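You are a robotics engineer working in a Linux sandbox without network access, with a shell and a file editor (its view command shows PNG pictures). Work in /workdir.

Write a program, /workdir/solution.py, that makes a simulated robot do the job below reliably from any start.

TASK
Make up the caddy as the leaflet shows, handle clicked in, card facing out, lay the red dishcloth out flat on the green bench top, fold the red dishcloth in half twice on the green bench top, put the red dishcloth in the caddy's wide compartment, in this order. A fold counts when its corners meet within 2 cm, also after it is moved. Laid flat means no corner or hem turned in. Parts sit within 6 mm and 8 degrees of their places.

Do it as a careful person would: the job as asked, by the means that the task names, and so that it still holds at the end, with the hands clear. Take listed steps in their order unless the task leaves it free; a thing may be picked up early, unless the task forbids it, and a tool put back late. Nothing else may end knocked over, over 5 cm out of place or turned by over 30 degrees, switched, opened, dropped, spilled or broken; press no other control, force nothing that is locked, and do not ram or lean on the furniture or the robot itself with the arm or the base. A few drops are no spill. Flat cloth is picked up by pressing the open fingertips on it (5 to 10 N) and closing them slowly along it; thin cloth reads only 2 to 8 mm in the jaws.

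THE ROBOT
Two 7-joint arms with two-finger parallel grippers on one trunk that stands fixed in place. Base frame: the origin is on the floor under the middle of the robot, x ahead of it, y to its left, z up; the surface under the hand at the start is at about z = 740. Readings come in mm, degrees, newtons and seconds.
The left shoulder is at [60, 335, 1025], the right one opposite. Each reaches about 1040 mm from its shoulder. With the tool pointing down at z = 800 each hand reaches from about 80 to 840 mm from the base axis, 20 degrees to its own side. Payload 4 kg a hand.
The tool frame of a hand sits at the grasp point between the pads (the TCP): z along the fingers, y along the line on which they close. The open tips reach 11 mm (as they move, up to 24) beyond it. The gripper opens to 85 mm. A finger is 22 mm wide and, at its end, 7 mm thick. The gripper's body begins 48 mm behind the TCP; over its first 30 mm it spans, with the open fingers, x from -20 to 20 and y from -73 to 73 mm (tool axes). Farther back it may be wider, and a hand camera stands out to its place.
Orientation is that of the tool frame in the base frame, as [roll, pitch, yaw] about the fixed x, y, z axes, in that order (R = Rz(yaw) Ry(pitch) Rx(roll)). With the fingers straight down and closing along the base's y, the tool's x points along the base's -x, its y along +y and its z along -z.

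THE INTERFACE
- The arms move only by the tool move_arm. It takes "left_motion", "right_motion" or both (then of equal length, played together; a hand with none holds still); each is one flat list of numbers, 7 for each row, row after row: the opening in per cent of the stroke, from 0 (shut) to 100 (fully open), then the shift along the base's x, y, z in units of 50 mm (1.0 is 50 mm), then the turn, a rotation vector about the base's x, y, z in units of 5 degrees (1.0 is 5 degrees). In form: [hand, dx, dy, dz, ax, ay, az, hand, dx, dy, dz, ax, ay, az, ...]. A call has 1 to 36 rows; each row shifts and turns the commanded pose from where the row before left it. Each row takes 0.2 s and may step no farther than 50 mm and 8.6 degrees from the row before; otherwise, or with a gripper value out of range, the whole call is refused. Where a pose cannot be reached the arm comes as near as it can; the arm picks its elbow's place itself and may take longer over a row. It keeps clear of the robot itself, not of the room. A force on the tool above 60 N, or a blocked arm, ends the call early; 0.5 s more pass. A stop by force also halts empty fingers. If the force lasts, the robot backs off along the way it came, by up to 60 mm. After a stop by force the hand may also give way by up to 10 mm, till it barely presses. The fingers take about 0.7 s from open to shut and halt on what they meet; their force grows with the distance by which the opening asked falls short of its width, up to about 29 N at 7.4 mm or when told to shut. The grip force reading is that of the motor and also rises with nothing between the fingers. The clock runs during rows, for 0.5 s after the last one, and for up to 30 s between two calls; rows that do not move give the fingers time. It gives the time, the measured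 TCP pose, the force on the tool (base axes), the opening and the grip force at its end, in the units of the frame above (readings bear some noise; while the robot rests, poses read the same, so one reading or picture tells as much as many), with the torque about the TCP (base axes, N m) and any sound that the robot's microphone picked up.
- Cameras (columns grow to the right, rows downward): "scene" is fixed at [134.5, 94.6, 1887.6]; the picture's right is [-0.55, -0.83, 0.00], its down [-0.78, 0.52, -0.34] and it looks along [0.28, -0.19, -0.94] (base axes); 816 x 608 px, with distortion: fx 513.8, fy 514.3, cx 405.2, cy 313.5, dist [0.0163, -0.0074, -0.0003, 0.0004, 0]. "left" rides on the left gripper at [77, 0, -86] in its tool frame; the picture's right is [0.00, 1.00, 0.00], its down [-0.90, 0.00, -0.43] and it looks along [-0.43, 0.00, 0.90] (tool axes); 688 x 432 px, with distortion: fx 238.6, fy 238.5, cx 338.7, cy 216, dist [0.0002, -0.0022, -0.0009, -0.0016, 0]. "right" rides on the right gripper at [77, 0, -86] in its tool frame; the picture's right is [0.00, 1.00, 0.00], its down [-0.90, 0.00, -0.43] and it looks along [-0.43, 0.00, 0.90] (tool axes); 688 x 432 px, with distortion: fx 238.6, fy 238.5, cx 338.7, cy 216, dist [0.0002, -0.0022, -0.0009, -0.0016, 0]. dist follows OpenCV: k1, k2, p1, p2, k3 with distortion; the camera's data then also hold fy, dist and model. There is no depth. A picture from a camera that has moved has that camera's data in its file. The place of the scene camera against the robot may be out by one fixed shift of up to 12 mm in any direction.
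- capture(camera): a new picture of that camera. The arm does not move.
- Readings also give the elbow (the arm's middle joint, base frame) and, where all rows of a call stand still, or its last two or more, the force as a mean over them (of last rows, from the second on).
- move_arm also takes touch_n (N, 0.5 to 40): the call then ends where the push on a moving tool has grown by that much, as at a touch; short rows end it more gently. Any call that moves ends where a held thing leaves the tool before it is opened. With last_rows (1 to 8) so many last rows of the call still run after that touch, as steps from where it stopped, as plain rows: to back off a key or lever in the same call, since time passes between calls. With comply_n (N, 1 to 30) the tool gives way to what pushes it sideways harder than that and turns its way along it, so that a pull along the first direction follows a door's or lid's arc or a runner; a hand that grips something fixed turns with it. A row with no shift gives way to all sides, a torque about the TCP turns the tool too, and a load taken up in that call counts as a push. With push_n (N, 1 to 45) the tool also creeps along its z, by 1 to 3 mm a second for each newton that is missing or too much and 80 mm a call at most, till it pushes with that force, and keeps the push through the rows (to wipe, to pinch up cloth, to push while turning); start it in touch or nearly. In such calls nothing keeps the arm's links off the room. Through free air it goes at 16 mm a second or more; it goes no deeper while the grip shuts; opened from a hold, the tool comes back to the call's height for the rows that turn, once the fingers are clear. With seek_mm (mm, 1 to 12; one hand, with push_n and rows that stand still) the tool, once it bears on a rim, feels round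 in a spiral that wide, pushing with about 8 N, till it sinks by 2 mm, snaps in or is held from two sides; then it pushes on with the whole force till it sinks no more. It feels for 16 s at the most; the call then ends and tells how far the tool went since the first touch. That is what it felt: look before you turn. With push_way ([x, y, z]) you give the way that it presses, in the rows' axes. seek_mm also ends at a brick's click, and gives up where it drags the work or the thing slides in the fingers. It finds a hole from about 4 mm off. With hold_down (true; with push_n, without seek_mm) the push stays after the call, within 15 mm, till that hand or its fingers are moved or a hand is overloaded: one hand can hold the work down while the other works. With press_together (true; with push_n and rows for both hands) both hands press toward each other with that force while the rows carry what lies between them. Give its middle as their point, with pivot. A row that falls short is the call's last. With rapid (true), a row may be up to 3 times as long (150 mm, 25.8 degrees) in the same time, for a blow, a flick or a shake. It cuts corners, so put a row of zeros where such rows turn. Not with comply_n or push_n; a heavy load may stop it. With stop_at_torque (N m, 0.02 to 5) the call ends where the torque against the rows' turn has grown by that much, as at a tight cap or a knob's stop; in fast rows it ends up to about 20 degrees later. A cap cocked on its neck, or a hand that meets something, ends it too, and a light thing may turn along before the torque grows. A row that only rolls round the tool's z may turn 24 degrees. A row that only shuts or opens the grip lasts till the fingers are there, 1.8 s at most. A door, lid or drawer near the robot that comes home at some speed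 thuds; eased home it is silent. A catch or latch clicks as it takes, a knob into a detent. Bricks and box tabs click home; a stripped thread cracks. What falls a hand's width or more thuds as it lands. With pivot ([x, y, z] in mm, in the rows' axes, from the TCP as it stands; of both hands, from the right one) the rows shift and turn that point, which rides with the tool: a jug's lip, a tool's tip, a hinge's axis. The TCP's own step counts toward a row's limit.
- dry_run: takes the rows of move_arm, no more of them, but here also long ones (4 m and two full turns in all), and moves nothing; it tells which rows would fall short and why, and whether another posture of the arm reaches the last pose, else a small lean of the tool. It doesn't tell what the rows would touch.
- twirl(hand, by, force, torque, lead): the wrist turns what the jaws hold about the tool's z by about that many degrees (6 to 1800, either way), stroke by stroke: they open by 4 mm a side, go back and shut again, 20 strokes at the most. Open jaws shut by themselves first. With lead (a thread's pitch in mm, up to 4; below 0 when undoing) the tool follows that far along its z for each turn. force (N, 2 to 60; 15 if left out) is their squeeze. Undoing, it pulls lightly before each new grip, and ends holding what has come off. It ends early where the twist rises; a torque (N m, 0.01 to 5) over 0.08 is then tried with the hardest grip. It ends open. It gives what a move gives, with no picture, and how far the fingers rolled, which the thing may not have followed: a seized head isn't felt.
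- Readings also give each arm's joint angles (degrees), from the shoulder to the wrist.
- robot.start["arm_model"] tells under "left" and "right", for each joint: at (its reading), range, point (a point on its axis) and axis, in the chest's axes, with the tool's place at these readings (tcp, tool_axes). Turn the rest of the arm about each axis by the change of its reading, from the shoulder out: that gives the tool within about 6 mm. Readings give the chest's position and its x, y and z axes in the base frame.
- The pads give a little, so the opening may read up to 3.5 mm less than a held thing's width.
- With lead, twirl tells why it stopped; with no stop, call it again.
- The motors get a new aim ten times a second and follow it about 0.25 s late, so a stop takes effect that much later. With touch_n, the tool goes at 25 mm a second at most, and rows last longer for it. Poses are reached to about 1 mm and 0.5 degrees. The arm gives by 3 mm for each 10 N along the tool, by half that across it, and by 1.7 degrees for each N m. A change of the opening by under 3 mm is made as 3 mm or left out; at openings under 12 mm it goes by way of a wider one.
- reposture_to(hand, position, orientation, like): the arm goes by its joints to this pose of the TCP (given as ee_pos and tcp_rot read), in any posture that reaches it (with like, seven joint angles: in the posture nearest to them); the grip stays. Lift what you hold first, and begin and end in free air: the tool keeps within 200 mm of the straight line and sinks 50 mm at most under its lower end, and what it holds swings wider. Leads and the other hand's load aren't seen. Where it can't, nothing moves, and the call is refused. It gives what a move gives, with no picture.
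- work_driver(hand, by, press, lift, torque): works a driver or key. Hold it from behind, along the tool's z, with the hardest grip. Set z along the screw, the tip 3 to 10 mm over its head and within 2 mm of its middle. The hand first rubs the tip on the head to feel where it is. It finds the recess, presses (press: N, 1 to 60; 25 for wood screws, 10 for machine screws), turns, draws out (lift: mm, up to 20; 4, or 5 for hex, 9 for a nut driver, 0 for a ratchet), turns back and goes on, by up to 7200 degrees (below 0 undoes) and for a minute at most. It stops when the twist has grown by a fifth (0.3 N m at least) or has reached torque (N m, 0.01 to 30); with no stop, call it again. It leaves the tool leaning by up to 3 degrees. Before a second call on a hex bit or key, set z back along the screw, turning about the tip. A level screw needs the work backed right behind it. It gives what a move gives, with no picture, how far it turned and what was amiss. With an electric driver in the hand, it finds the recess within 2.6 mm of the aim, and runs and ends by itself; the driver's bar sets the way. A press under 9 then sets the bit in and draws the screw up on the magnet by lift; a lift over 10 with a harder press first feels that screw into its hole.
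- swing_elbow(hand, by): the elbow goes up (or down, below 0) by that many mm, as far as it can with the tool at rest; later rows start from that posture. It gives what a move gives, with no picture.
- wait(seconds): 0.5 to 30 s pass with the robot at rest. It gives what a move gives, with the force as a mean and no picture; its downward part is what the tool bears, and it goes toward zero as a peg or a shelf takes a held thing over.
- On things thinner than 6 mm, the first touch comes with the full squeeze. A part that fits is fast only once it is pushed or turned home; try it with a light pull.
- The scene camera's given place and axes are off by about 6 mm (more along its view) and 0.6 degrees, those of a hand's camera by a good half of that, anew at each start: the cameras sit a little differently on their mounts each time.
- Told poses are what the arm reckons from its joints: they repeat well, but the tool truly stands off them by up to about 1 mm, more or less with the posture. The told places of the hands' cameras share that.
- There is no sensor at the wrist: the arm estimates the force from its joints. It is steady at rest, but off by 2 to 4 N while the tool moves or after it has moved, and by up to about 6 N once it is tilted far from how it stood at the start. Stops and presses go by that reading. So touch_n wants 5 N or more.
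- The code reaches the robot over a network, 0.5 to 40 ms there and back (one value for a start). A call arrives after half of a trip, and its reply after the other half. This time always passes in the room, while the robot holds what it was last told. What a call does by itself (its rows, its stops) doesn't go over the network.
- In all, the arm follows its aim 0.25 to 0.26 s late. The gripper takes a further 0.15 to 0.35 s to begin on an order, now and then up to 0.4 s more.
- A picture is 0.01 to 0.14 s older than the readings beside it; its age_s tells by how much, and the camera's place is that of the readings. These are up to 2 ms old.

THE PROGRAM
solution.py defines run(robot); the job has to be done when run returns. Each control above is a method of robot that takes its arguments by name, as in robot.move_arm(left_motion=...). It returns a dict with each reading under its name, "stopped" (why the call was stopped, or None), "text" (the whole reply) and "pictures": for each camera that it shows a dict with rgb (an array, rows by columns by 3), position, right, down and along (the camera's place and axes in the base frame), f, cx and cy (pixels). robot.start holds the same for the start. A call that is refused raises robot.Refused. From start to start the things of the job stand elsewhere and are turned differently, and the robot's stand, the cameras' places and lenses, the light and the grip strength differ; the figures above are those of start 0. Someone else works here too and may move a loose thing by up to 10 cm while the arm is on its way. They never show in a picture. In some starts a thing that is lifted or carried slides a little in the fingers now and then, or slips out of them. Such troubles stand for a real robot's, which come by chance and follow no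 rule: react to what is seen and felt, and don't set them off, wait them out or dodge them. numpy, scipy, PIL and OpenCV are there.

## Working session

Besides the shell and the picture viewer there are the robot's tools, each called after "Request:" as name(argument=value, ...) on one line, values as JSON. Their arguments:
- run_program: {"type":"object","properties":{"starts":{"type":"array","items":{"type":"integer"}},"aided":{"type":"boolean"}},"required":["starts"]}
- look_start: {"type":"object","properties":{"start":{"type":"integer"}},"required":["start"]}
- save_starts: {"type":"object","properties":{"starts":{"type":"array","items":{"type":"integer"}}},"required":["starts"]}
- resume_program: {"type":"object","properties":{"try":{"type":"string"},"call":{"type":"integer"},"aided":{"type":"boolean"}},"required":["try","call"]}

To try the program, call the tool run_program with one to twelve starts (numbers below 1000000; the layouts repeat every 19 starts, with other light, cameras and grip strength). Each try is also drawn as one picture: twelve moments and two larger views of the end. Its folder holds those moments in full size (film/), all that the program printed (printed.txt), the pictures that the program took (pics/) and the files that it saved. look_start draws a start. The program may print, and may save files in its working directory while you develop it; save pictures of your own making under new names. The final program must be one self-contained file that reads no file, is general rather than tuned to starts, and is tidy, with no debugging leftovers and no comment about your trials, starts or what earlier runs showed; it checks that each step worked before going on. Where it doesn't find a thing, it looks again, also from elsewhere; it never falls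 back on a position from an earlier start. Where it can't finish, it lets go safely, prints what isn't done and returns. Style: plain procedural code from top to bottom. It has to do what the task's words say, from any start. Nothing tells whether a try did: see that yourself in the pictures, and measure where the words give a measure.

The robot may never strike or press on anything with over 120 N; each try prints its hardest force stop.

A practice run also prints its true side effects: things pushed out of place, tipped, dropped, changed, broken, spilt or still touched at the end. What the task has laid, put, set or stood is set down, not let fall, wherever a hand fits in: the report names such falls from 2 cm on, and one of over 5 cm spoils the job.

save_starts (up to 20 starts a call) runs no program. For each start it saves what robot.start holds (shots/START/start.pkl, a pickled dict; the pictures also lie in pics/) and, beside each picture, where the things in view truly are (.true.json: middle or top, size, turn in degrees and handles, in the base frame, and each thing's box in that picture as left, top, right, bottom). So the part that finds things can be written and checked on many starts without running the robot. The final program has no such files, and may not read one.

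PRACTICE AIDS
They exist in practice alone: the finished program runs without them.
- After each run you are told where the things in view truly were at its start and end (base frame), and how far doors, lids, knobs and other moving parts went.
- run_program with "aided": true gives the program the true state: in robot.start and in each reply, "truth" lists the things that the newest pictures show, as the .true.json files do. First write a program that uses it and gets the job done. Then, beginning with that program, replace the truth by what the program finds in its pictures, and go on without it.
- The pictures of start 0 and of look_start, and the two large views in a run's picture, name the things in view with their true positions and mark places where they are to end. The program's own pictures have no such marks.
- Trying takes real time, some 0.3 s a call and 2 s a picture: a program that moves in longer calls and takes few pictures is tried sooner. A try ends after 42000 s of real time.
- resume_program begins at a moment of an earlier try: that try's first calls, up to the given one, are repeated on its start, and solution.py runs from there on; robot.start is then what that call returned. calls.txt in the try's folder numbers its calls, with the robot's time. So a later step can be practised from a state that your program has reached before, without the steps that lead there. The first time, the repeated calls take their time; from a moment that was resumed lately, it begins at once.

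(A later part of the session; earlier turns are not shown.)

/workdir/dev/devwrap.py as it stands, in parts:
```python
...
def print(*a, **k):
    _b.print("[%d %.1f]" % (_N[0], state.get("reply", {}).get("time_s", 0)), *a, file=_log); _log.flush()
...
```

Request:
run_program(starts=[115,116,117,118,119,120,121,122,123,124,125,126], aided=false)

```text
start 115: the program ran to its end; ended at 378 s after 209 calls; force stops 0; side effects: none; picture: runs/079_start115/film.png
truly, at the start (base frame, mm): teal caddy middle [415.0, -329.0, 760.0], turned -100.0 degrees; white caddy insert middle [430.0, 270.0, 771.0], turned 0.0 degrees; dish gel bottle middle [329.0, 342.0, 810.0], turned -90.0 degrees; scouring powder tub middle [330.0, 270.0, 796.0], turned -90.0 degrees; pot brush middle [330.0, 198.0, 790.0], turned -90.0 degrees; combo price card middle [262.0, 320.0, 773.0], turned -90.0 degrees; green scouring pad middle [262.0, 208.0, 771.0], turned -90.0 degrees; teal caddy handle middle [495.0, 271.0, 811.0], turned 0.0 degrees; red dishcloth middle [467.0, 36.0, 757.0], its own corners [[432.0, 108.0, 742.0], [371.0, -2.0, 750.0], [437.0, -30.0, 765.0], [591.0, 84.0, 741.0]], 32% lying open; green bench top top [620.0, -35.0, 740.0], turned 90.0 degrees; caddy's wide compartment top [395.0, -377.0, 744.0], turned -100.0 degrees; caddy parts tray middle [380.0, 270.0, 755.0], turned -90.0 degrees; caddy leaflet middle [739.0, -46.0, 873.0], turned -105.0 degrees
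truly, at the end (base frame, mm): teal caddy middle [378.0, -212.0, 760.0], turned 0.0 degrees; white caddy insert middle [268.0, -225.0, 769.0], turned 0.0 degrees; dish gel bottle middle [262.0, -288.0, 808.0], turned 0.0 degrees; scouring powder tub middle [262.0, -225.0, 794.0], turned -2.0 degrees; pot brush middle [260.0, -160.0, 788.0], turned 1.0 degrees; combo price card middle [427.0, -333.0, 779.0], turned 0.0 degrees; green scouring pad middle [428.0, -94.0, 785.0], turned 0.0 degrees; teal caddy handle middle [320.0, -223.0, 809.0], turned 0.0 degrees; red dishcloth middle [467.0, 36.0, 757.0], its own corners [[432.0, 108.0, 742.0], [371.0, -2.0, 750.0], [437.0, -30.0, 765.0], [591.0, 84.0, 741.0]], 32% lying open; green bench top top [620.0, -35.0, 740.0], turned 90.0 degrees; caddy's wide compartment top [428.0, -224.0, 744.0], turned 0.0 degrees; caddy parts tray middle [380.0, 270.0, 755.0], turned -90.0 degrees; yellow t-shirt middle [748.0, 360.0, 772.0], its own corners (two of the hem, then the upper outer ends) [[669.0, 355.0, 741.0], [741.0, 363.0, 741.0], [797.0, 261.0, 741.0], [693.0, 437.0, 741.0]], the middle of its top edge [832.0, 337.0, 745.0], 20% lying open; caddy leaflet middle [739.0, -46.0, 873.0], turned -105.0 degrees
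Stopped, as the pad is not to be seen. Not done: making up the caddy; laying the dishcloth out flat; folding it twice; putting it in the caddy.

start 116: the program ran to its end; ended at 1209 s after 593 calls; force stops 0; side effects: none; picture: runs/079_start116/film.png
truly, at the start (base frame, mm): teal caddy middle [476.0, -231.0, 760.0], turned 64.0 degrees; white caddy insert middle [504.0, 369.0, 771.0], turned -7.0 degrees; dish gel bottle middle [414.0, 452.0, 810.0], turned -97.0 degrees; scouring powder tub middle [405.0, 381.0, 796.0], turned -97.0 degrees; pot brush middle [396.0, 309.0, 790.0], turned -97.0 degrees; combo price card middle [344.0, 439.0, 773.0], turned -97.0 degrees; green scouring pad middle [330.0, 327.0, 771.0], turned -97.0 degrees; teal caddy handle middle [569.0, 361.0, 811.0], turned -7.0 degrees; red dishcloth middle [535.0, 90.0, 758.0], its own corners [[517.0, 162.0, 742.0], [449.0, 34.0, 742.0], [506.0, 12.0, 761.0], [630.0, 117.0, 741.0]], 27% lying open; green bench top top [670.0, 65.0, 740.0], turned 90.0 degrees; caddy's wide compartment top [509.0, -191.0, 744.0], turned 64.0 degrees; caddy parts tray middle [455.0, 375.0, 755.0], turned -97.0 degrees; caddy leaflet middle [844.0, 75.0, 873.0], turned -96.0 degrees
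truly, at the end (base frame, mm): teal caddy middle [440.0, -254.0, 760.0], turned 180.0 degrees; white caddy insert middle [547.0, -240.0, 769.0], turned -180.0 degrees; dish gel bottle middle [553.0, -176.0, 808.0], turned -179.0 degrees; scouring powder tub middle [555.0, -240.0, 794.0], turned -179.0 degrees; pot brush middle [553.0, -304.0, 788.0], turned -179.0 degrees; combo price card middle [389.0, -132.0, 779.0], turned 180.0 degrees; green scouring pad middle [389.0, -362.0, 777.0], turned 180.0 degrees; teal caddy handle middle [498.0, -243.0, 809.0], turned 180.0 degrees; red dishcloth middle [383.0, -247.0, 751.0], its own corners [[315.0, -318.0, 746.0], [326.0, -319.0, 753.0], [326.0, -322.0, 745.0], [326.0, -322.0, 747.0]], 23% lying open; caddy's wide compartment top [390.0, -242.0, 744.0], turned 180.0 degrees; caddy parts tray middle [455.0, 375.0, 755.0], turned -97.0 degrees; yellow t-shirt middle [798.0, 460.0, 772.0], its own corners (two of the hem, then the upper outer ends) [[719.0, 455.0, 741.0], [791.0, 463.0, 741.0], [847.0, 361.0, 741.0], [743.0, 537.0, 741.0]], the middle of its top edge [882.0, 437.0, 745.0], 20% lying open
Beginning anew with the dishcloth, as its corners do not meet: it measures 161 by 152 mm and a layer juts 13 mm.
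Done: the caddy is made up and the folded dishcloth lies in its wide compartment.

start 117: the program ran to its end; ended at 430 s after 234 calls; force stops 0; side effects: none; picture: runs/079_start117/film.png
truly, at the start (base frame, mm): teal caddy middle [438.0, -163.0, 760.0], turned 178.0 degrees; white caddy insert middle [451.0, 404.0, 771.0], turned 3.0 degrees; dish gel bottle middle [347.0, 471.0, 810.0], turned -87.0 degrees; scouring powder tub middle [351.0, 399.0, 796.0], turned -87.0 degrees; pot brush middle [354.0, 327.0, 790.0], turned -87.0 degrees; combo price card middle [281.0, 445.0, 773.0], turned -87.0 degrees; green scouring pad middle [286.0, 334.0, 771.0], turned -87.0 degrees; teal caddy handle middle [515.0, 408.0, 811.0], turned 3.0 degrees; red dishcloth middle [417.0, 52.0, 758.0], its own corners [[378.0, 103.0, 741.0], [349.0, -29.0, 742.0], [440.0, -38.0, 787.0], [492.0, 121.0, 741.0]], 34% lying open; green bench top top [620.0, 65.0, 740.0], turned 90.0 degrees; caddy's wide compartment top [388.0, -150.0, 744.0], turned 178.0 degrees; caddy leaflet middle [773.0, 37.0, 873.0], turned -102.0 degrees; caddy parts tray middle [401.0, 402.0, 755.0], turned -87.0 degrees
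truly, at the end (base frame, mm): teal caddy middle [371.0, -216.0, 760.0], turned 0.0 degrees; white caddy insert middle [261.0, -227.0, 769.0], turned 0.0 degrees; dish gel bottle middle [254.0, -289.0, 808.0], turned 4.0 degrees; scouring powder tub middle [254.0, -229.0, 794.0], turned 0.0 degrees; pot brush middle [254.0, -165.0, 788.0], turned 0.0 degrees; combo price card middle [423.0, -337.0, 779.0], turned 0.0 degrees; green scouring pad middle [270.0, 173.0, 750.0], turned 14.0 degrees; teal caddy handle middle [313.0, -228.0, 809.0], turned 0.0 degrees; red dishcloth middle [417.0, 52.0, 758.0], its own corners [[378.0, 103.0, 741.0], [347.0, -28.0, 743.0], [423.0, -65.0, 741.0], [492.0, 121.0, 741.0]], 35% lying open; green bench top top [620.0, 65.0, 740.0], turned 90.0 degrees; caddy's wide compartment top [421.0, -227.0, 744.0], turned 0.0 degrees; caddy parts tray middle [401.0, 402.0, 755.0], turned -87.0 degrees; yellow t-shirt middle [748.0, 459.0, 772.0], its own corners (two of the hem, then the upper outer ends) [[669.0, 455.0, 741.0], [741.0, 463.0, 741.0], [797.0, 361.0, 741.0], [693.0, 536.0, 741.0]], the middle of its top edge [832.0, 436.0, 745.0], 20% lying open; caddy leaflet middle [773.0, 37.0, 873.0], turned -102.0 degrees
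Stopped, as the pad is not to be seen. Not done: making up the caddy; laying the dishcloth out flat; folding it twice; putting it in the caddy.

start 118: the program ran to its end; ended at 1100 s after 544 calls; force stops 0; side effects: none; picture: runs/079_start118/film.png
truly, at the start (base frame, mm): teal caddy middle [465.0, -222.0, 760.0], turned -50.0 degrees; white caddy insert middle [455.0, 387.0, 771.0], turned 4.0 degrees; dish gel bottle middle [351.0, 453.0, 810.0], turned -86.0 degrees; scouring powder tub middle [355.0, 381.0, 796.0], turned -86.0 degrees; pot brush middle [360.0, 309.0, 790.0], turned -86.0 degrees; combo price card middle [285.0, 427.0, 773.0], turned -86.0 degrees; green scouring pad middle [291.0, 315.0, 771.0], turned -86.0 degrees; teal caddy handle middle [520.0, 391.0, 811.0], turned 4.0 degrees; red dishcloth middle [423.0, 44.0, 757.0], its own corners [[382.0, 91.0, 741.0], [358.0, -45.0, 747.0], [457.0, -66.0, 771.0], [514.0, 124.0, 741.0]], 34% lying open; green bench top top [620.0, 65.0, 740.0], turned 90.0 degrees; caddy's wide compartment top [488.0, -268.0, 744.0], turned -50.0 degrees; caddy parts tray middle [405.0, 384.0, 755.0], turned -86.0 degrees; caddy leaflet middle [815.0, 35.0, 873.0], turned -100.0 degrees; yellow t-shirt middle [748.0, 460.0, 772.0], its own corners (two of the hem, then the upper outer ends) [[669.0, 455.0, 741.0], [741.0, 463.0, 741.0], [797.0, 361.0, 741.0], [693.0, 537.0, 741.0]], the middle of its top edge [832.0, 437.0, 745.0], 20% lying open
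truly, at the end (base frame, mm): teal caddy middle [388.0, -250.0, 760.0], turned -179.0 degrees; white caddy insert middle [495.0, -235.0, 769.0], turned -179.0 degrees; dish gel bottle middle [500.0, -169.0, 808.0], turned -177.0 degrees; scouring powder tub middle [503.0, -233.0, 794.0], turned -176.0 degrees; pot brush middle [504.0, -299.0, 788.0], turned -177.0 degrees; combo price card middle [335.0, -131.0, 779.0], turned -179.0 degrees; green scouring pad middle [340.0, -361.0, 777.0], turned -179.0 degrees; teal caddy handle middle [445.0, -238.0, 809.0], turned -179.0 degrees; red dishcloth middle [335.0, -244.0, 750.0], its own corners [[260.0, -311.0, 747.0], [290.0, -307.0, 752.0], [280.0, -324.0, 754.0], [277.0, -315.0, 746.0]], 26% lying open; green bench top top [620.0, 65.0, 740.0], turned 90.0 degrees; caddy's wide compartment top [337.0, -239.0, 744.0], turned -179.0 degrees; caddy parts tray middle [405.0, 384.0, 755.0], turned -87.0 degrees; yellow t-shirt middle [748.0, 460.0, 772.0], its own corners (two of the hem, then the upper outer ends) [[669.0, 455.0, 741.0], [741.0, 463.0, 741.0], [797.0, 361.0, 741.0], [693.0, 537.0, 741.0]], the middle of its top edge [832.0, 437.0, 745.0], 20% lying open
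Beginning anew with the dishcloth, as its corners do not meet: it measures 152 by 186 mm and a layer juts 34 mm.
Done: the caddy is made up and the folded dishcloth lies in its wide compartment.

start 119: the program ran to its end; ended at 1245 s after 622 calls; force stops 0; side effects: none; picture: runs/079_start119/film.png
truly, at the start (base frame, mm): teal caddy middle [413.0, -153.0, 760.0], turned 89.0 degrees; white caddy insert middle [446.0, 411.0, 771.0], turned 11.0 degrees; dish gel bottle middle [334.0, 462.0, 810.0], turned -79.0 degrees; scouring powder tub middle [348.0, 392.0, 796.0], turned -79.0 degrees; pot brush middle [361.0, 321.0, 790.0], turned -79.0 degrees; combo price card middle [272.0, 428.0, 773.0], turned -79.0 degrees; green scouring pad middle [293.0, 318.0, 771.0], turned -79.0 degrees; teal caddy handle middle [509.0, 423.0, 811.0], turned 11.0 degrees; red dishcloth middle [446.0, 72.0, 761.0], its own corners [[406.0, 126.0, 741.0], [374.0, 4.0, 766.0], [418.0, -5.0, 782.0], [532.0, 108.0, 741.0]], 28% lying open; green bench top top [620.0, 65.0, 740.0], turned 90.0 degrees; caddy's wide compartment top [426.0, -103.0, 744.0], turned 89.0 degrees; caddy leaflet middle [743.0, 17.0, 873.0], turned -107.0 degrees; caddy parts tray middle [397.0, 401.0, 755.0], turned -79.0 degrees
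truly, at the end (base frame, mm): teal caddy middle [386.0, -253.0, 760.0], turned -179.0 degrees; white caddy insert middle [493.0, -238.0, 769.0], turned -179.0 degrees; dish gel bottle middle [497.0, -172.0, 808.0], turned -178.0 degrees; scouring powder tub middle [499.0, -236.0, 794.0], turned -175.0 degrees; pot brush middle [502.0, -301.0, 788.0], turned -177.0 degrees; combo price card middle [333.0, -132.0, 779.0], turned -179.0 degrees; green scouring pad middle [336.0, -360.0, 777.0], turned -179.0 degrees; teal caddy handle middle [444.0, -241.0, 809.0], turned -179.0 degrees; red dishcloth middle [328.0, -244.0, 749.0], its own corners [[269.0, -319.0, 761.0], [265.0, -314.0, 745.0], [251.0, -308.0, 745.0], [266.0, -320.0, 750.0]], 26% lying open; green bench top top [620.0, 65.0, 740.0], turned 90.0 degrees; caddy's wide compartment top [336.0, -242.0, 744.0], turned -179.0 degrees; caddy parts tray middle [398.0, 401.0, 755.0], turned -79.0 degrees; yellow t-shirt middle [748.0, 459.0, 772.0], its own corners (two of the hem, then the upper outer ends) [[669.0, 455.0, 741.0], [741.0, 463.0, 741.0], [797.0, 361.0, 741.0], [693.0, 536.0, 741.0]], the middle of its top edge [832.0, 436.0, 745.0], 20% lying open
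Setting the dishcloth down, as the left hand lost its hold.
Beginning anew with the dishcloth, as its corners do not meet: it measures 206 by 195 mm and a layer juts 58 mm.
Beginning anew with the dishcloth, as its corners do not meet: it measures 163 by 159 mm and a layer juts 15 mm.
Done: the caddy is made up and the folded dishcloth lies in its wide compartment.

start 120: the program ran to its end; ended at 1425 s after 703 calls; force stops 0; side effects: none; picture: runs/079_start120/film.png
truly, at the start (base frame, mm): teal caddy middle [437.0, -378.0, 760.0], turned -128.0 degrees; white caddy insert middle [452.0, 388.0, 771.0], turned -4.0 degrees; dish gel bottle middle [357.0, 467.0, 810.0], turned -94.0 degrees; scouring powder tub middle [352.0, 395.0, 796.0], turned -94.0 degrees; pot brush middle [347.0, 323.0, 790.0], turned -94.0 degrees; combo price card middle [289.0, 449.0, 773.0], turned -94.0 degrees; green scouring pad middle [280.0, 338.0, 771.0], turned -94.0 degrees; teal caddy handle middle [517.0, 383.0, 811.0], turned -4.0 degrees; red dishcloth middle [434.0, 63.0, 759.0], its own corners [[385.0, 143.0, 741.0], [371.0, 28.0, 756.0], [403.0, -5.0, 752.0], [533.0, 85.0, 741.0]], 27% lying open; green bench top top [620.0, 65.0, 740.0], turned 90.0 degrees; caddy's wide compartment top [397.0, -410.0, 744.0], turned -128.0 degrees; caddy leaflet middle [694.0, 124.0, 873.0], turned -89.0 degrees; caddy parts tray middle [402.0, 391.0, 755.0], turned -94.0 degrees
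truly, at the end (base frame, mm): teal caddy middle [388.0, -260.0, 760.0], turned 180.0 degrees; white caddy insert middle [496.0, -246.0, 769.0], turned -180.0 degrees; dish gel bottle middle [501.0, -180.0, 808.0], turned 179.0 degrees; scouring powder tub middle [503.0, -247.0, 794.0], turned -180.0 degrees; pot brush middle [502.0, -311.0, 788.0], turned -180.0 degrees; combo price card middle [337.0, -140.0, 779.0], turned 180.0 degrees; green scouring pad middle [339.0, -368.0, 777.0], turned -180.0 degrees; teal caddy handle middle [446.0, -249.0, 809.0], turned 180.0 degrees; red dishcloth middle [330.0, -248.0, 749.0], its own corners [[264.0, -318.0, 745.0], [263.0, -315.0, 750.0], [261.0, -319.0, 748.0], [262.0, -318.0, 747.0]], 24% lying open; green bench top top [620.0, 65.0, 740.0], turned 90.0 degrees; caddy's wide compartment top [338.0, -248.0, 744.0], turned 180.0 degrees; caddy parts tray middle [403.0, 391.0, 755.0], turned -94.0 degrees; yellow t-shirt middle [748.0, 459.0, 772.0], its own corners (two of the hem, then the upper outer ends) [[669.0, 455.0, 741.0], [741.0, 463.0, 741.0], [797.0, 361.0, 741.0], [693.0, 536.0, 741.0]], the middle of its top edge [832.0, 436.0, 745.0], 20% lying open
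Beginning anew with the dishcloth, as its corners do not meet: it measures 147 by 159 mm and a layer juts 15 mm.
Beginning anew with the dishcloth, as its corners do not meet: it measures 164 by 161 mm and a layer juts 16 mm.
Done: the caddy is made up and the folded dishcloth lies in its wide compartment.

start 121: the program ran to its end; ended at 210 s after 125 calls; force stops 0; side effects: none; picture: runs/079_start121/film.png
truly, at the start (base frame, mm): teal caddy middle [451.0, -239.0, 760.0], turned -149.0 degrees; white caddy insert middle [462.0, 368.0, 771.0], turned -5.0 degrees; dish gel bottle middle [369.0, 449.0, 810.0], turned -95.0 degrees; scouring powder tub middle [362.0, 378.0, 796.0], turned -95.0 degrees; pot brush middle [356.0, 306.0, 790.0], turned -95.0 degrees; combo price card middle [300.0, 434.0, 773.0], turned -95.0 degrees; green scouring pad middle [289.0, 322.0, 771.0], turned -95.0 degrees; teal caddy handle middle [527.0, 362.0, 811.0], turned -5.0 degrees; red dishcloth middle [494.0, 119.0, 759.0], its own corners [[474.0, 167.0, 741.0], [429.0, 39.0, 742.0], [464.0, 19.0, 769.0], [597.0, 169.0, 741.0]], 31% lying open; green bench top top [620.0, 65.0, 740.0], turned 90.0 degrees; caddy's wide compartment top [402.0, -255.0, 744.0], turned -149.0 degrees; caddy parts tray middle [412.0, 373.0, 755.0], turned -95.0 degrees
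truly, at the end (base frame, mm): teal caddy middle [385.0, -140.0, 760.0], turned -90.0 degrees; white caddy insert middle [372.0, -31.0, 769.0], turned -90.0 degrees; dish gel bottle middle [369.0, 449.0, 810.0], turned -95.0 degrees; scouring powder tub middle [449.0, 98.0, 765.0], turned -80.0 degrees; pot brush middle [435.0, -24.0, 788.0], turned -90.0 degrees; combo price card middle [300.0, 434.0, 773.0], turned -95.0 degrees; green scouring pad middle [289.0, 322.0, 771.0], turned -95.0 degrees; teal caddy handle middle [373.0, -83.0, 809.0], turned -90.0 degrees; red dishcloth middle [504.0, 118.0, 752.0], its own corners [[479.0, 184.0, 741.0], [425.0, 46.0, 742.0], [480.0, 10.0, 755.0], [603.0, 166.0, 741.0]], 32% lying open; green bench top top [620.0, 65.0, 740.0], turned 90.0 degrees; caddy's wide compartment top [374.0, -191.0, 744.0], turned -90.0 degrees; caddy parts tray middle [412.0, 373.0, 755.0], turned -95.0 degrees; yellow t-shirt middle [748.0, 460.0, 772.0], its own corners (two of the hem, then the upper outer ends) [[669.0, 455.0, 741.0], [741.0, 463.0, 741.0], [797.0, 361.0, 741.0], [693.0, 537.0, 741.0]], the middle of its top edge [832.0, 437.0, 745.0], 20% lying open
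Stopped, as the tub is not to be seen. Not done: making up the caddy; laying the dishcloth out flat; folding it twice; putting it in the caddy.

start 122: the program ran to its end; ended at 908 s after 461 calls; force stops 0; side effects: none; picture: runs/079_start122/film.png
truly, at the start (base frame, mm): teal caddy middle [556.0, -203.0, 760.0], turned -19.0 degrees; white caddy insert middle [537.0, 457.0, 771.0], turned 3.0 degrees; dish gel bottle middle [434.0, 524.0, 810.0], turned -87.0 degrees; scouring powder tub middle [437.0, 452.0, 796.0], turned -87.0 degrees; pot brush middle [441.0, 380.0, 790.0], turned -87.0 degrees; combo price card middle [368.0, 499.0, 773.0], turned -87.0 degrees; green scouring pad middle [373.0, 387.0, 771.0], turned -87.0 degrees; teal caddy handle middle [602.0, 461.0, 811.0], turned 3.0 degrees; red dishcloth middle [555.0, 116.0, 757.0], its own corners [[515.0, 171.0, 741.0], [501.0, 42.0, 747.0], [553.0, 1.0, 741.0], [658.0, 165.0, 741.0]], 31% lying open; green bench top top [720.0, 115.0, 740.0], turned 90.0 degrees; caddy's wide compartment top [600.0, -230.0, 744.0], turned -19.0 degrees; caddy parts tray middle [487.0, 455.0, 755.0], turned -87.0 degrees
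truly, at the end (base frame, mm): teal caddy middle [489.0, -254.0, 760.0], turned -180.0 degrees; white caddy insert middle [596.0, -240.0, 769.0], turned -179.0 degrees; dish gel bottle middle [602.0, -177.0, 808.0], turned -180.0 degrees; scouring powder tub middle [602.0, -241.0, 794.0], turned -178.0 degrees; pot brush middle [603.0, -305.0, 788.0], turned -179.0 degrees; combo price card middle [437.0, -133.0, 779.0], turned -180.0 degrees; green scouring pad middle [441.0, -361.0, 777.0], turned -180.0 degrees; teal caddy handle middle [547.0, -242.0, 809.0], turned -180.0 degrees; red dishcloth middle [440.0, -242.0, 751.0], its own corners [[363.0, -305.0, 746.0], [385.0, -295.0, 776.0], [375.0, -312.0, 745.0], [376.0, -314.0, 746.0]], 24% lying open; green bench top top [720.0, 115.0, 740.0], turned 90.0 degrees; caddy's wide compartment top [439.0, -242.0, 744.0], turned -180.0 degrees; caddy parts tray middle [488.0, 455.0, 755.0], turned -87.0 degrees
Beginning anew with the dishcloth, as its corners do not meet: it measures 160 by 156 mm and a layer juts 12 mm.
Done: the caddy is made up and the folded dishcloth lies in its wide compartment.

start 123: the program ran to its end; ended at 573 s after 303 calls; force stops 0; side effects: none; picture: runs/079_start123/film.png
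truly, at the start (base frame, mm): teal caddy middle [441.0, -133.0, 760.0], turned -13.0 degrees; white caddy insert middle [451.0, 359.0, 771.0], turned -5.0 degrees; dish gel bottle middle [359.0, 440.0, 810.0], turned -95.0 degrees; scouring powder tub middle [352.0, 369.0, 796.0], turned -95.0 degrees; pot brush middle [345.0, 297.0, 790.0], turned -95.0 degrees; combo price card middle [290.0, 425.0, 773.0], turned -95.0 degrees; green scouring pad middle [278.0, 313.0, 771.0], turned -95.0 degrees; teal caddy handle middle [516.0, 353.0, 811.0], turned -5.0 degrees; red dishcloth middle [466.0, 57.0, 762.0], its own corners [[437.0, 105.0, 741.0], [397.0, -25.0, 750.0], [448.0, -49.0, 786.0], [559.0, 117.0, 741.0]], 30% lying open; green bench top top [620.0, 65.0, 740.0], turned 90.0 degrees; caddy's wide compartment top [487.0, -156.0, 744.0], turned -13.0 degrees; caddy parts tray middle [401.0, 364.0, 755.0], turned -95.0 degrees; caddy leaflet middle [800.0, 75.0, 873.0], turned -103.0 degrees
truly, at the end (base frame, mm): teal caddy middle [389.0, -259.0, 760.0], turned -180.0 degrees; white caddy insert middle [496.0, -246.0, 769.0], turned -179.0 degrees; dish gel bottle middle [501.0, -181.0, 808.0], turned -176.0 degrees; scouring powder tub middle [502.0, -246.0, 794.0], turned -179.0 degrees; pot brush middle [503.0, -310.0, 788.0], turned -179.0 degrees; combo price card middle [337.0, -139.0, 780.0], turned -180.0 degrees; green scouring pad middle [340.0, -367.0, 777.0], turned 180.0 degrees; teal caddy handle middle [447.0, -248.0, 809.0], turned -180.0 degrees; red dishcloth middle [335.0, -246.0, 751.0], its own corners [[269.0, -315.0, 745.0], [269.0, -314.0, 747.0], [264.0, -320.0, 748.0], [278.0, -308.0, 766.0]], 25% lying open; green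 bench top top [620.0, 65.0, 740.0], turned 90.0 degrees; caddy's wide compartment top [339.0, -248.0, 744.0], turned -180.0 degrees; caddy parts tray middle [402.0, 364.0, 755.0], turned -96.0 degrees; yellow t-shirt middle [748.0, 460.0, 772.0], its own corners (two of the hem, then the upper outer ends) [[669.0, 455.0, 741.0], [741.0, 463.0, 741.0], [797.0, 361.0, 741.0], [693.0, 537.0, 741.0]], the middle of its top edge [832.0, 437.0, 745.0], 20% lying open
Done: the caddy is made up and the folded dishcloth lies in its wide compartment.

start 124: the program ran to its end; ended at 934 s after 477 calls; force stops 0; side effects: none; picture: runs/079_start124/film.png
truly, at the start (base frame, mm): teal caddy middle [525.0, -181.0, 760.0], turned -88.0 degrees; white caddy insert middle [493.0, 390.0, 771.0], turned -6.0 degrees; dish gel bottle middle [401.0, 473.0, 810.0], turned -96.0 degrees; scouring powder tub middle [393.0, 401.0, 796.0], turned -96.0 degrees; pot brush middle [385.0, 329.0, 790.0], turned -96.0 degrees; combo price card middle [332.0, 458.0, 773.0], turned -96.0 degrees; green scouring pad middle [319.0, 347.0, 771.0], turned -96.0 degrees; teal caddy handle middle [557.0, 384.0, 811.0], turned -6.0 degrees; red dishcloth middle [491.0, 35.0, 760.0], its own corners [[448.0, 84.0, 741.0], [418.0, -29.0, 769.0], [491.0, -79.0, 772.0], [585.0, 81.0, 741.0]], 30% lying open; green bench top top [670.0, 65.0, 740.0], turned 90.0 degrees; caddy's wide compartment top [515.0, -232.0, 744.0], turned -88.0 degrees; caddy parts tray middle [443.0, 396.0, 755.0], turned -96.0 degrees; caddy leaflet middle [845.0, 15.0, 873.0], turned -92.0 degrees
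truly, at the end (base frame, mm): teal caddy middle [441.0, -257.0, 760.0], turned -180.0 degrees; white caddy insert middle [549.0, -243.0, 769.0], turned -179.0 degrees; dish gel bottle middle [556.0, -179.0, 808.0], turned 176.0 degrees; scouring powder tub middle [557.0, -242.0, 794.0], turned -179.0 degrees; pot brush middle [557.0, -307.0, 788.0], turned -179.0 degrees; combo price card middle [389.0, -136.0, 779.0], turned -180.0 degrees; green scouring pad middle [392.0, -365.0, 777.0], turned -180.0 degrees; teal caddy handle middle [499.0, -245.0, 809.0], turned -180.0 degrees; red dishcloth middle [391.0, -250.0, 751.0], its own corners [[328.0, -324.0, 745.0], [328.0, -332.0, 746.0], [328.0, -329.0, 748.0], [320.0, -301.0, 745.0]], 25% lying open; caddy's wide compartment top [391.0, -246.0, 744.0], turned -180.0 degrees; caddy parts tray middle [443.0, 396.0, 755.0], turned -96.0 degrees; yellow t-shirt middle [798.0, 459.0, 772.0], its own corners (two of the hem, then the upper outer ends) [[719.0, 455.0, 741.0], [791.0, 463.0, 741.0], [847.0, 361.0, 741.0], [743.0, 536.0, 741.0]], the middle of its top edge [882.0, 436.0, 745.0], 20% lying open
Beginning anew with the dishcloth, as its corners do not meet: it measures 160 by 159 mm and a layer juts 12 mm.
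Done: the caddy is made up and the folded dishcloth lies in its wide compartment.

start 125: the program ran to its end; ended at 1075 s after 514 calls; force stops 0; side effects: none; picture: runs/079_start125/film.png
truly, at the start (base frame, mm): teal caddy middle [415.0, -249.0, 760.0], turned 99.0 degrees; white caddy insert middle [442.0, 445.0, 771.0], turned -4.0 degrees; dish gel bottle middle [348.0, 524.0, 810.0], turned -94.0 degrees; scouring powder tub middle [342.0, 452.0, 796.0], turned -94.0 degrees; pot brush middle [337.0, 380.0, 790.0], turned -94.0 degrees; combo price card middle [279.0, 507.0, 773.0], turned -94.0 degrees; green scouring pad middle [270.0, 395.0, 771.0], turned -94.0 degrees; teal caddy handle middle [507.0, 441.0, 811.0], turned -4.0 degrees; red dishcloth middle [465.0, 91.0, 758.0], its own corners [[431.0, 136.0, 741.0], [393.0, 15.0, 742.0], [457.0, 11.0, 785.0], [554.0, 151.0, 741.0]], 30% lying open; green bench top top [620.0, 115.0, 740.0], turned 90.0 degrees; caddy's wide compartment top [419.0, -198.0, 744.0], turned 99.0 degrees; caddy leaflet middle [706.0, 162.0, 873.0], turned -95.0 degrees; caddy parts tray middle [392.0, 449.0, 755.0], turned -94.0 degrees
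truly, at the end (base frame, mm): teal caddy middle [383.0, -258.0, 760.0], turned -179.0 degrees; white caddy insert middle [490.0, -243.0, 769.0], turned -178.0 degrees; dish gel bottle middle [493.0, -176.0, 808.0], turned -169.0 degrees; scouring powder tub middle [496.0, -241.0, 794.0], turned -176.0 degrees; pot brush middle [500.0, -304.0, 788.0], turned -176.0 degrees; combo price card middle [329.0, -139.0, 779.0], turned -179.0 degrees; green scouring pad middle [334.0, -366.0, 777.0], turned -179.0 degrees; teal caddy handle middle [441.0, -246.0, 809.0], turned -179.0 degrees; red dishcloth middle [327.0, -247.0, 751.0], its own corners [[255.0, -313.0, 753.0], [259.0, -305.0, 756.0], [257.0, -315.0, 745.0], [272.0, -298.0, 747.0]], 23% lying open; caddy's wide compartment top [333.0, -248.0, 744.0], turned -179.0 degrees; caddy parts tray middle [394.0, 449.0, 755.0], turned -94.0 degrees; yellow t-shirt middle [748.0, 510.0, 772.0], its own corners (two of the hem, then the upper outer ends) [[669.0, 505.0, 741.0], [741.0, 513.0, 741.0], [797.0, 411.0, 741.0], [693.0, 587.0, 741.0]], the middle of its top edge [832.0, 487.0, 745.0], 20% lying open
Setting the dishcloth down, as the left hand lost its hold.
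Beginning anew with the dishcloth, as its corners do not meet: it measures 164 by 156 mm and a layer juts 16 mm.
Done: the caddy is made up and the folded dishcloth lies in its wide compartment.

start 126: the program ran to its end; ended at 594 s after 306 calls; force stops 0; side effects: none; picture: runs/079_start126/film.png
truly, at the start (base frame, mm): teal caddy middle [444.0, -85.0, 760.0], turned 73.0 degrees; white caddy insert middle [439.0, 502.0, 771.0], turned 6.0 degrees; dish gel bottle middle [332.0, 563.0, 810.0], turned -84.0 degrees; scouring powder tub middle [340.0, 492.0, 796.0], turned -84.0 degrees; pot brush middle [347.0, 420.0, 790.0], turned -84.0 degrees; combo price card middle [268.0, 535.0, 773.0], turned -84.0 degrees; green scouring pad middle [278.0, 423.0, 771.0], turned -84.0 degrees; teal caddy handle middle [504.0, 509.0, 811.0], turned 6.0 degrees; red dishcloth middle [528.0, 168.0, 758.0], its own corners [[497.0, 221.0, 741.0], [464.0, 87.0, 745.0], [496.0, 63.0, 766.0], [634.0, 224.0, 741.0]], 32% lying open; green bench top top [620.0, 165.0, 740.0], turned 90.0 degrees; caddy's wide compartment top [470.0, -40.0, 744.0], turned 73.0 degrees; caddy leaflet middle [784.0, 92.0, 873.0], turned -94.0 degrees; caddy parts tray middle [389.0, 497.0, 755.0], turned -84.0 degrees
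truly, at the end (base frame, mm): teal caddy middle [390.0, -255.0, 760.0], turned -180.0 degrees; white caddy insert middle [496.0, -241.0, 769.0], turned -180.0 degrees; dish gel bottle middle [500.0, -175.0, 808.0], turned -178.0 degrees; scouring powder tub middle [503.0, -239.0, 794.0], turned -176.0 degrees; pot brush middle [504.0, -303.0, 788.0], turned -177.0 degrees; combo price card middle [339.0, -134.0, 779.0], turned -180.0 degrees; green scouring pad middle [340.0, -363.0, 777.0], turned -180.0 degrees; teal caddy handle middle [448.0, -244.0, 809.0], turned -180.0 degrees; red dishcloth middle [337.0, -246.0, 748.0], its own corners [[272.0, -320.0, 745.0], [271.0, -318.0, 747.0], [270.0, -320.0, 748.0], [278.0, -318.0, 750.0]], 26% lying open; caddy's wide compartment top [340.0, -244.0, 744.0], turned -180.0 degrees; caddy parts tray middle [392.0, 497.0, 755.0], turned -84.0 degrees; yellow t-shirt middle [748.0, 559.0, 772.0], its own corners (two of the hem, then the upper outer ends) [[669.0, 555.0, 741.0], [741.0, 563.0, 741.0], [797.0, 461.0, 741.0], [693.0, 636.0, 741.0]], the middle of its top edge [832.0, 536.0, 745.0], 20% lying open
Done: the caddy is made up and the folded dishcloth lies in its wide compartment.
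```

```bash
cd /workdir
python - <<'EOF'
import numpy as np
C={116:[[315.0, -318.0, 746.0], [326.0, -319.0, 753.0], [326.0, -322.0, 745.0], [326.0, -322.0, 747.0]],
118:[[260.0, -311.0, 747.0], [290.0, -307.0, 752.0], [280.0, -324.0, 754.0], [277.0, -315.0, 746.0]],
119:[[269.0, -319.0, 761.0], [265.0, -314.0, 745.0], [251.0, -308.0, 745.0], [266.0, -320.0, 750.0]],
120:[[264.0, -318.0, 745.0], [263.0, -315.0, 750.0], [261.0, -319.0, 748.0], [262.0, -318.0, 747.0]],
122:[[363.0, -305.0, 746.0], [385.0, -295.0, 776.0], [375.0, -312.0, 745.0], [376.0, -314.0, 746.0]],
123:[[269.0, -315.0, 745.0], [269.0, -314.0, 747.0], [264.0, -320.0, 748.0], [278.0, -308.0, 766.0]],
124:[[328.0, -324.0, 745.0], [328.0, -332.0, 746.0], [328.0, -329.0, 748.0], [320.0, -301.0, 745.0]],
125:[[255.0, -313.0, 753.0], [259.0, -305.0, 756.0], [257.0, -315.0, 745.0], [272.0, -298.0, 747.0]],
126:[[272.0, -320.0, 745.0], [271.0, -318.0, 747.0], [270.0, -320.0, 748.0], [278.0, -318.0, 750.0]]}
for k,c in C.items():
    c=np.array(c); D=np.linalg.norm(c[:,None]-c,axis=2); D2=np.linalg.norm((c[:,None]-c)[...,:2],axis=2)
    print(k,'3d %.1f  xy %.1f'%(D.max(),D2.max()), 'from mean %.1f'%np.linalg.norm(c-c.mean(0),axis=1).max())
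EOF
cat dev/rp.py dev/rv.py; ls runs/079_start115 runs/079_start115/pics | head -80
```

```text
116 3d 13.1  xy 11.7 from mean 8.7
118 3d 30.7  xy 30.3 from mean 17.3
119 3d 26.5  xy 21.1 from mean 14.8
120 3d 5.9  xy 4.5 from mean 3.6
122 3d 38.5  xy 24.2 from mean 27.5
123 3d 25.8  xy 18.4 from mean 17.7
124 3d 32.0  xy 32.0 from mean 21.4
125 3d 23.5  xy 22.7 from mean 15.2
126 3d 8.5  xy 8.2 from mean 5.9
"""rp.py cols scale run_start:name,name[:crop] ... pictures of a clean run"""
import sys,cv2,numpy as np,glob
T=[]
for a in sys.argv[3:]:
    p=a.split(':'); run='/workdir/runs/'+p[0].replace('_','_start')
    for n in p[1].split(','):
        f=glob.glob('%s/pics/%03d_*.png'%(run,int(n)))[0]; im=cv2.imread(f)
        if len(p)>2: x0,y0,x1,y1=map(int,p[2].split(',')); im=im[y0:y1,x0:x1]
        im=cv2.resize(im,None,fx=float(sys.argv[2]),fy=float(sys.argv[2]),interpolation=cv2.INTER_AREA if float(sys.argv[2])<1 else cv2.INTER_CUBIC)
        cv2.putText(im,p[0][4:]+' '+f.split('/')[-1][:5],(4,18),0,0.55,(0,255,255),2); T.append(im)
c=int(sys.argv[1])
while len(T)%c: T.append(T[0]*0)
cv2.imwrite('/workdir/pics/a.png',np.vstack([np.hstack(T[i:i+c]) for i in range(0,len(T),c)]))
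"""rv.py run starts: the view_cloth pictures of clean runs, one row each"""
import sys,cv2,numpy as np,glob,json
rows=[]
for s in sys.argv[2].split(','):
    T=[]
    for f in sorted(glob.glob('/workdir/runs/%s_start%s/pics/*_left.json'%(sys.argv[1],s))):
        j=json.load(open(f)); n=int(f.split('/')[-1][:3])
        if n>215 and j['position'][2]>1075 and abs(j['right'][1])>0.9 and abs(j['position'][1])<170:
            im=cv2.resize(cv2.imread(f[:-4]+'png')[0:260,200:480],(112,104),interpolation=cv2.INTER_AREA); cv2.putText(im,'%s:%d'%(s,n),(1,10),0,0.35,(0,255,255),1); T.append(im)
    T=T[-17:]; rows.append(np.hstack(T+[T[0]*0]*(17-len(T))))
cv2.imwrite('/workdir/pics/a.png',np.vstack(rows))
runs/079_start115:
calls.txt
film
film.png
pics
printed.txt
solution.py

runs/079_start115/pics:
000_left.json
000_left.png
000_right.json
000_right.png
000_scene.json
000_scene.png
006_left.json
006_left.png
009_right.json
009_right.png
011_right.json
011_right.png
014_right.json
014_right.png
016_right.json
016_right.png
019_right.json
019_right.png
021_right.json
021_right.png
024_right.json
024_right.png
036_right.json
036_right.png
039_right.json
039_right.png
043_left.json
043_left.png
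045_left.json
045_left.png
048_left.json
048_left.png
050_left.json
050_left.png
053_left.json
053_left.png
055_left.json
055_left.png
058_left.json
058_left.png
067_left.json
067_left.png
077_left.json
077_left.png
079_left.json
079_left.png
082_left.json
082_left.png
091_left.json
091_left.png
101_left.json
101_left.png
104_left.json
104_left.png
112_left.json
112_left.png
121_left.json
121_left.png
124_left.json
124_left.png
132_left.json
132_left.png
141_left.json
141_left.png
143_left.json
143_left.png
151_left.json
151_left.png
160_left.json
160_left.png
162_left.json
```

```bash
cd /workdir; for s in 116 118 119 120 122 123 124 125 126; do echo $s $(ls runs/079_start$s/pics/*.png | tail -9 | xargs -n1 basename | sed 's/.png//'); done; for s in 115 117 121; do echo $s $(ls runs/079_start$s/pics/*.png | tail -16 | xargs -n1 basename | sed 's/.png//'); done; cat src/d_see_parts.py
```

```text
116 600_left 601_right 603_left 604_right 617_left 621_right 632_right 635_left 651_right
118 550_left 551_right 553_left 554_right 568_left 571_right 582_right 585_left 601_right
119 631_left 632_right 634_left 635_right 648_left 651_right 663_right 666_left 681_right
120 713_left 714_right 716_left 717_right 731_left 734_right 745_right 748_left 764_right
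122 463_left 464_right 466_left 467_right 480_left 483_right 495_right 498_left 514_right
123 296_left 297_right 299_left 300_right 314_left 317_right 329_right 333_left 349_right
124 479_left 480_right 482_left 483_right 497_left 500_right 511_right 515_left 530_right
125 517_left 518_right 520_left 521_right 535_left 538_right 550_right 553_left 568_right
126 298_left 299_right 301_left 302_right 317_left 320_right 332_right 335_left 351_right
115 200_left 207_left 213_left 215_left 217_left 219_left 222_left 225_left 227_left 229_left 232_left 234_left 236_left 238_left 240_left 242_left
117 228_left 231_left 241_left 244_left 246_left 248_left 250_left 252_left 254_left 256_left 259_left 261_left 263_left 265_left 267_left 269_left
121 076_left 079_left 081_left 090_left 100_left 103_left 111_left 120_left 122_left 134_left 136_left 138_left 140_left 143_left 145_left 147_left


# ---------------------------------------------------------------- seeing rigid things

def on(place, xy):
    """A point or points of a thing's own frame on the bench; a place is x, y and yaw."""
    xy = np.asarray(xy, float)
    return place[:2] + xy[..., :1] * heading(place[2]) + xy[..., 1:2] * heading(place[2] + 90)


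def edge(start, end, outward, drop, spacing=7.0):
    """Samples of a straight edge: point, tangent, outward way, and the height of the side below it."""
    start, end = np.array(start, float), np.array(end, float)
    count = max(2, int(np.linalg.norm(end - start) / spacing))
    return [[*point, *unit(end - start), *outward, drop] for point in np.linspace(start, end, count)]


def box(half_x, half_y, z, drop, corner=3.0):
    ends = [edge((s * half_x, corner - half_y, z), (s * half_x, half_y - corner, z), (s, 0, 0), drop, min(7, half_y / 3))
            for s in (-1, 1)]
    sides = [edge((corner - half_x, s * half_y, z), (half_x - corner, s * half_y, z), (0, s, 0), drop) for s in (-1, 1)]
    return sum(ends + sides, [])


def ring(x, y, z, radius, drop, outward=1):
    ways = [heading(angle) for angle in range(0, 360, 15)]
    return [[x + radius * w[0], y + radius * w[1], z, *left_of(w), 0, *(outward * w), 0, drop] for w in ways]


def outline_of(name):
    """A thing's edges over its foot, the colour that sets it off, and the contrast to be expected."""
    if name == "caddy":
        edges = [e for e in box(154.3, 104.5, 40, 40, 14) if not (abs(e[0] - 50) < 42 and e[7] > 0)]
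        edges += edge((18, 135.2, 36), (82, 135.2, 36), (0, 1, 0), 36, 4)
        for s in (-1, 1):
            edges += edge((50 + s * 36, 114, 36), (50 + s * 36, 131, 36), (s, 0, 0), 36, 4)
        return np.array([e for e in edges if e[0] > -48 or "insert" not in state]), "teal", 0.25
    if name == "insert":
        edges = box(40, 98, 30, 30) + sum((ring(HOLE_X, y, 30, r, 2, -1) for y, r in HOLES.values()), [])
        return np.array(edges), "white", 0.4
    if name == "handle":
        edges = edge((-3, -52, 130), (-3, 52, 130), (0, 0, 1), 0)
        for s in (-1, 1):
            edges += edge((0, s * 91.5, 40), (0, s * 91.5, 80), (0, s, 0), 0, 4)
            edges += edge((-3, s * 60.3, 94), (-3, s * 60.3, 122), (0, s, 0), 0, 4)
            edges += edge((-3, s * 66, 85), (-3, s * 86, 85), (0, 0, 1), 0)
        return np.array(edges), "teal", 0.3
    if name == "card":
        ends = [edge((x, 0, 38), (x, 0, 50), (np.sign(x), 0, 0), 0, 3) for x in (-45, 45)]
        return np.array(sum(ends, []) + edge((-42, 0, 55), (42, 0, 55), (0, 0, 1), 0)), "pale", 0.2
    edges, colour, contrast = {"brush": (ring(0, 0, 45, 21.5, 3), "wood", 0.1),
                               "tub": (ring(0, 0, 99, 23.5, 20), "white", 0.4),
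                               "bottle": (ring(0, 0, 128, 12.3, 10), "white", 0.5),
                               "pad": (box(31, 10, 49, 20), "green", 0.25),
                               "fallen pad": (box(31, 25, 20, 20), "green", 0.25)}[name]
    return np.array(edges), colour, contrast


def colour_map(picture, colour):
    """How much each pixel has of a colour, measured against the brightness round it."""
    rgb = cv2.GaussianBlur(picture["rgb"].astype(np.float32), (0, 0), 0.7)
    return rgb @ np.float32(COLOURS[colour]) / (cv2.GaussianBlur(rgb.mean(2), (0, 0), 8) + 10)


def frame_of(place, foot):
    """The axes and the foot point of a thing; the place of a propped thing goes on with its rise, pitch and roll."""
    x, y, yaw, rise, pitch, roll = np.pad(place, (0, 6 - len(place)))
    return turn_matrix([0, 0, yaw]) @ turn_matrix([roll, -pitch, 0]), np.array([x, y, foot + rise])


def placed(edges, place, foot):
    """The points, tangents and outward ways of edges in the base frame."""
    axes, origin = frame_of(place, foot)
    return edges[:, :3] @ axes.T + origin, edges[:, 3:6] @ axes.T, edges[:, 6:9] @ axes.T


def apart(place, other_place):
    return np.linalg.norm(place[:2] - other_place[:2])


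def search(picture, name, foot, near, radius, turn):
    """The place, within a radius and a turn of another, at which a thing's outline shows best."""
    edges, colour, contrast = outline_of(name)
    image = colour_map(picture, colour)[:picture["free rows"] + 10]
    size = np.linalg.norm(edges[:, :2], axis=1).max()
    step = 4.0 if size > 150 else 1.5
    margin, count = int(size / step) + 4, 2 * int(radius / step) + 1
    half = (margin + count // 2) * step
    plans, best = {}, (-1.0, near[:3])

    def window(point):
        z = round(point[2])
        if z not in plans:
            plans[z] = plan_view(picture, image, near, half, z, step, np.nan)
        j, i = margin + np.round(point[:2] / step).astype(int)
        return plans[z][i:i + count, j:j + count]

    for yaw in near[2] + np.linspace(-turn, turn, 2 * int(np.radians(turn) * size / step / 2) + 1):
        points, _, outward = placed(edges[::1 + len(edges) // 80], [0, 0, yaw], foot)
        steps = [window(p - 1.6 * step * w) - window(p + 1.6 * step * w) for p, w in zip(points, outward)]
        score = np.nan_to_num(np.clip(np.array(steps) / contrast, -1, 1)).mean(0)
        i, j = np.unravel_index(score.argmax(), score.shape)
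        if score[i, j] > best[0]:
            best = score[i, j], np.array([*(near[:2] + step * (np.array([j, i]) - count // 2)), yaw])
    return best[1]


def find_edges(picture, image, edges, place, foot, reach, contrast):
    """For the edges that the camera sees free: which they are, their normals, and the pixels where they lie."""
    points, tangent, outward = placed(edges, place, foot)
    pixels = project(picture, points)
    normal = (project(picture, points + tangent) - pixels)[:, ::-1] * [1, -1]
    normal *= np.sign(np.sum(normal * (project(picture, points + outward) - pixels), 1))[:, None]
    normal /= np.linalg.norm(normal, axis=1)[:, None] + 1e-9
    to_camera = picture["position"] - points
    free = edges[:, 9] * np.sum(to_camera * outward, 1) < 0.6 * to_camera[:, 2]
    free &= (np.abs(pixels[:, 0] - picture["cx"]) < 330) & (pixels[:, 1] > 5) & (pixels[:, 1] < picture["free rows"])
    ticks = np.arange(-reach - 1, reach + 1.1, 0.25)
    lines = (pixels[:, None] + ticks[:, None] * normal[:, None]).astype(np.float32)
    profile = cv2.remap(image, lines[..., 0], lines[..., 1], cv2.INTER_CUBIC)
    fall, ticks = profile[:, :-8] - profile[:, 8:], ticks[4:-4]
    peak = fall.argmax(1)
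    weights = np.clip(fall - 0.7 * fall.max(1)[:, None], 1e-9, None) * (np.abs(ticks - ticks[peak, None]) < 2)
    seen = free & (fall.max(1) > 0.3 * contrast) & (peak > 0) & (peak < len(ticks) - 1)
    offset = weights @ ticks / weights.sum(1)
    return seen, normal[seen], (pixels + offset[:, None] * normal)[seen], free


def fit(pictures, name, foot, place, calibrate=False):
    """Fits a thing's outline to pictures: its place, the share of agreeing edges on its worst axis, and the camera's mount."""
    edges, colour, contrast = outline_of(name)
    images = [colour_map(picture, colour) for picture in pictures]
    count = len(place)
    leeway = np.array([200, 200, 50, 10, 15, 8][:count] + [1.0] + ([3, 3, 3, 0.2, 0.2, 0.2] if calibrate else []))
    change = np.zeros(len(leeway))

    def views(change):
        return [remounted(picture, change[-6:]) if calibrate else picture for picture in pictures]

    def misses(change):
        points = placed(edges, place + change[:count], foot)[0]
        return np.concatenate([np.sum((project(view, points[seen]) - pixels) * normal, 1) + change[count]
                               for view, (seen, normal, pixels, _) in zip(views(change), found)])

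    for reach in (9, 6, 3, 2) if len(leeway) > 4 else (5, 3, 2):
        found = [find_edges(view, image, edges, place + change[:count], foot, reach, contrast)
                 for view, image in zip(views(change), images)]
        change = least_squares(lambda c: np.append(misses(c), c / leeway), change, loss="soft_l1", f_scale=0.3).x
    facing = np.abs(edges[:, 6:9])
    agreeing = (np.abs(misses(change)) < 1) @ np.concatenate([facing[f[0]] for f in found])
    due = np.maximum(sum(f[3] @ facing for f in found), facing.sum(0) / 4)
    return place + change[:count], min(agreeing[due > 0] / due[due > 0]), change[count + 1:]


def spot(picture, name, foot, near, radius, turn):
    """A thing's place in a picture, or None where it does not show well; of two likely places, the nearer counts."""
    turn = 0 if name in HOLES else turn
    fits = [fit([picture], name, foot, search(picture, name, foot, near, *leeway), not picture["calibrated"])
            for leeway in ((15, min(turn, 6)), (radius, turn))]
    place, share, _ = max(fits, key=lambda found: found[1] - apart(found[0], near) / 1000)
    if name == "insert" and picture["calibrated"]:
        fits = [fit([picture], name, foot, np.append(place, [abs(pitch) * 0.7, pitch, 0])) for pitch in (0, 15, -15)]
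        propped, agreement, _ = max(fits, key=lambda found: found[1])
        print("propped", propped, "%.2f %.2f" % (agreement, share))  #D
        if agreement > share:
            place, share = propped if np.linalg.norm(propped[4:]) > 5 else place, agreement
    print("spot", name, place, "%.2f" % share, ERR(name, place))  #D
    if name in HOLES:
        place[2] = near[2]
    return place if share > 0.55 else None


def caddy_unmoved():
    """Whether those edges of the caddy that the left hand has in view are where they were."""
    edges, colour, contrast = outline_of("caddy")
    picture = take("left")
    seen, _, _, free = find_edges(picture, colour_map(picture, colour), edges, state["caddy"], BENCH_Z, 3, contrast)
    print("unmoved", seen.sum(), free.sum())  #D
    return seen.sum() > 0.4 * free.sum() + 2


def locate(hand, name, foot, near):
    """Finds a thing from above, with a held part kept high; where it does not show, from higher up and other sides."""
    aim, turn, z = VIEWS[name]
    z = max(z, here(hand)[2]) if hand in state["holds"] else z
    height = foot + outline_of(name)[0][:, 2].mean()
    views = [(0, 0, 100, 15), (0, 90, 170, 60), (-45, 60, 170, 90), (45, 60, 170, 90)]
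    for _ in range(6):
        swing, rise, radius, leeway = views[0]
        picture = look(hand, [*on(near, aim), height], z + rise, near[2] + turn + swing)
        place = spot(picture, name, foot, near, radius, leeway)
        if place is None:
            views = views[1:] + views[:1]
        elif rise or apart(place, near) > 25:
            near, views = place, sorted(views, key=lambda view: view[1])
        else:
            return place
    raise Trouble(f"the {name} is not to be seen")


def calibrate(hand, caddy):
    """Finds how a hand's camera sits on its mount, and the caddy's place, from five views of its rim."""
    views = [((0, 100), 960, 180), ((0, -60), 1000, 180), ((0, -10), 930, 90), ((0, 60), 960, 10), ((50, 90), 910, 110)]
    for _ in range(3):
        pictures = [look(hand, [*(caddy[:2] + shift), BENCH_Z + 40], z, 180 + SIDE_OF[hand] * (yaw - 180))
                    for shift, z, yaw in views]
        place, share, mount = fit(pictures, "caddy", BENCH_Z, caddy, calibrate=True)
        print("calibrate", hand, place, "%.2f" % share, mount, ERR("caddy", place))  #D
        if share > 0.7:
            state["mount"][hand] = mount
            return place
        caddy = locate(hand, "caddy", BENCH_Z, caddy)
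    raise Trouble("the caddy is not to be seen")


def bench_corner(picture):
    """The bench top's front right corner, a finger's breadth inside of where its green begins."""
    def first_rise(slope):
        return np.flatnonzero(slope > 0.4 * slope.max())[0] + 15

    red, green, blue = np.moveaxis(picture["rgb"].astype(np.float32) + 20, 2, 0)
    middle, half = np.array([400, -400]), 400
    plan = plan_view(picture, np.log(green * green / (red * blue)), middle, half, BENCH_Z)
    along_y, along_x = np.gradient(cv2.GaussianBlur(np.clip(plan, 0, 0.25), (0, 0), 4))
    front = 170 + first_rise(np.median(along_x[400:750, 170:450], 0))
    return middle - half + [front, 100 + first_rise(np.median(along_y[100:500, front + 20:front + 250], 1))]
```

```bash
cd /workdir; python dev/rp.py 3 2 079_116:651:200,10,480,250 079_118:601:200,10,480,250 079_119:681:200,10,480,250 079_120:764:200,10,480,250 079_122:514:200,10,480,250 079_123:349:200,10,480,250 079_124:530:200,10,480,250 079_125:568:200,10,480,250 079_126:351:200,10,480,250
```

```text
(no output)
```

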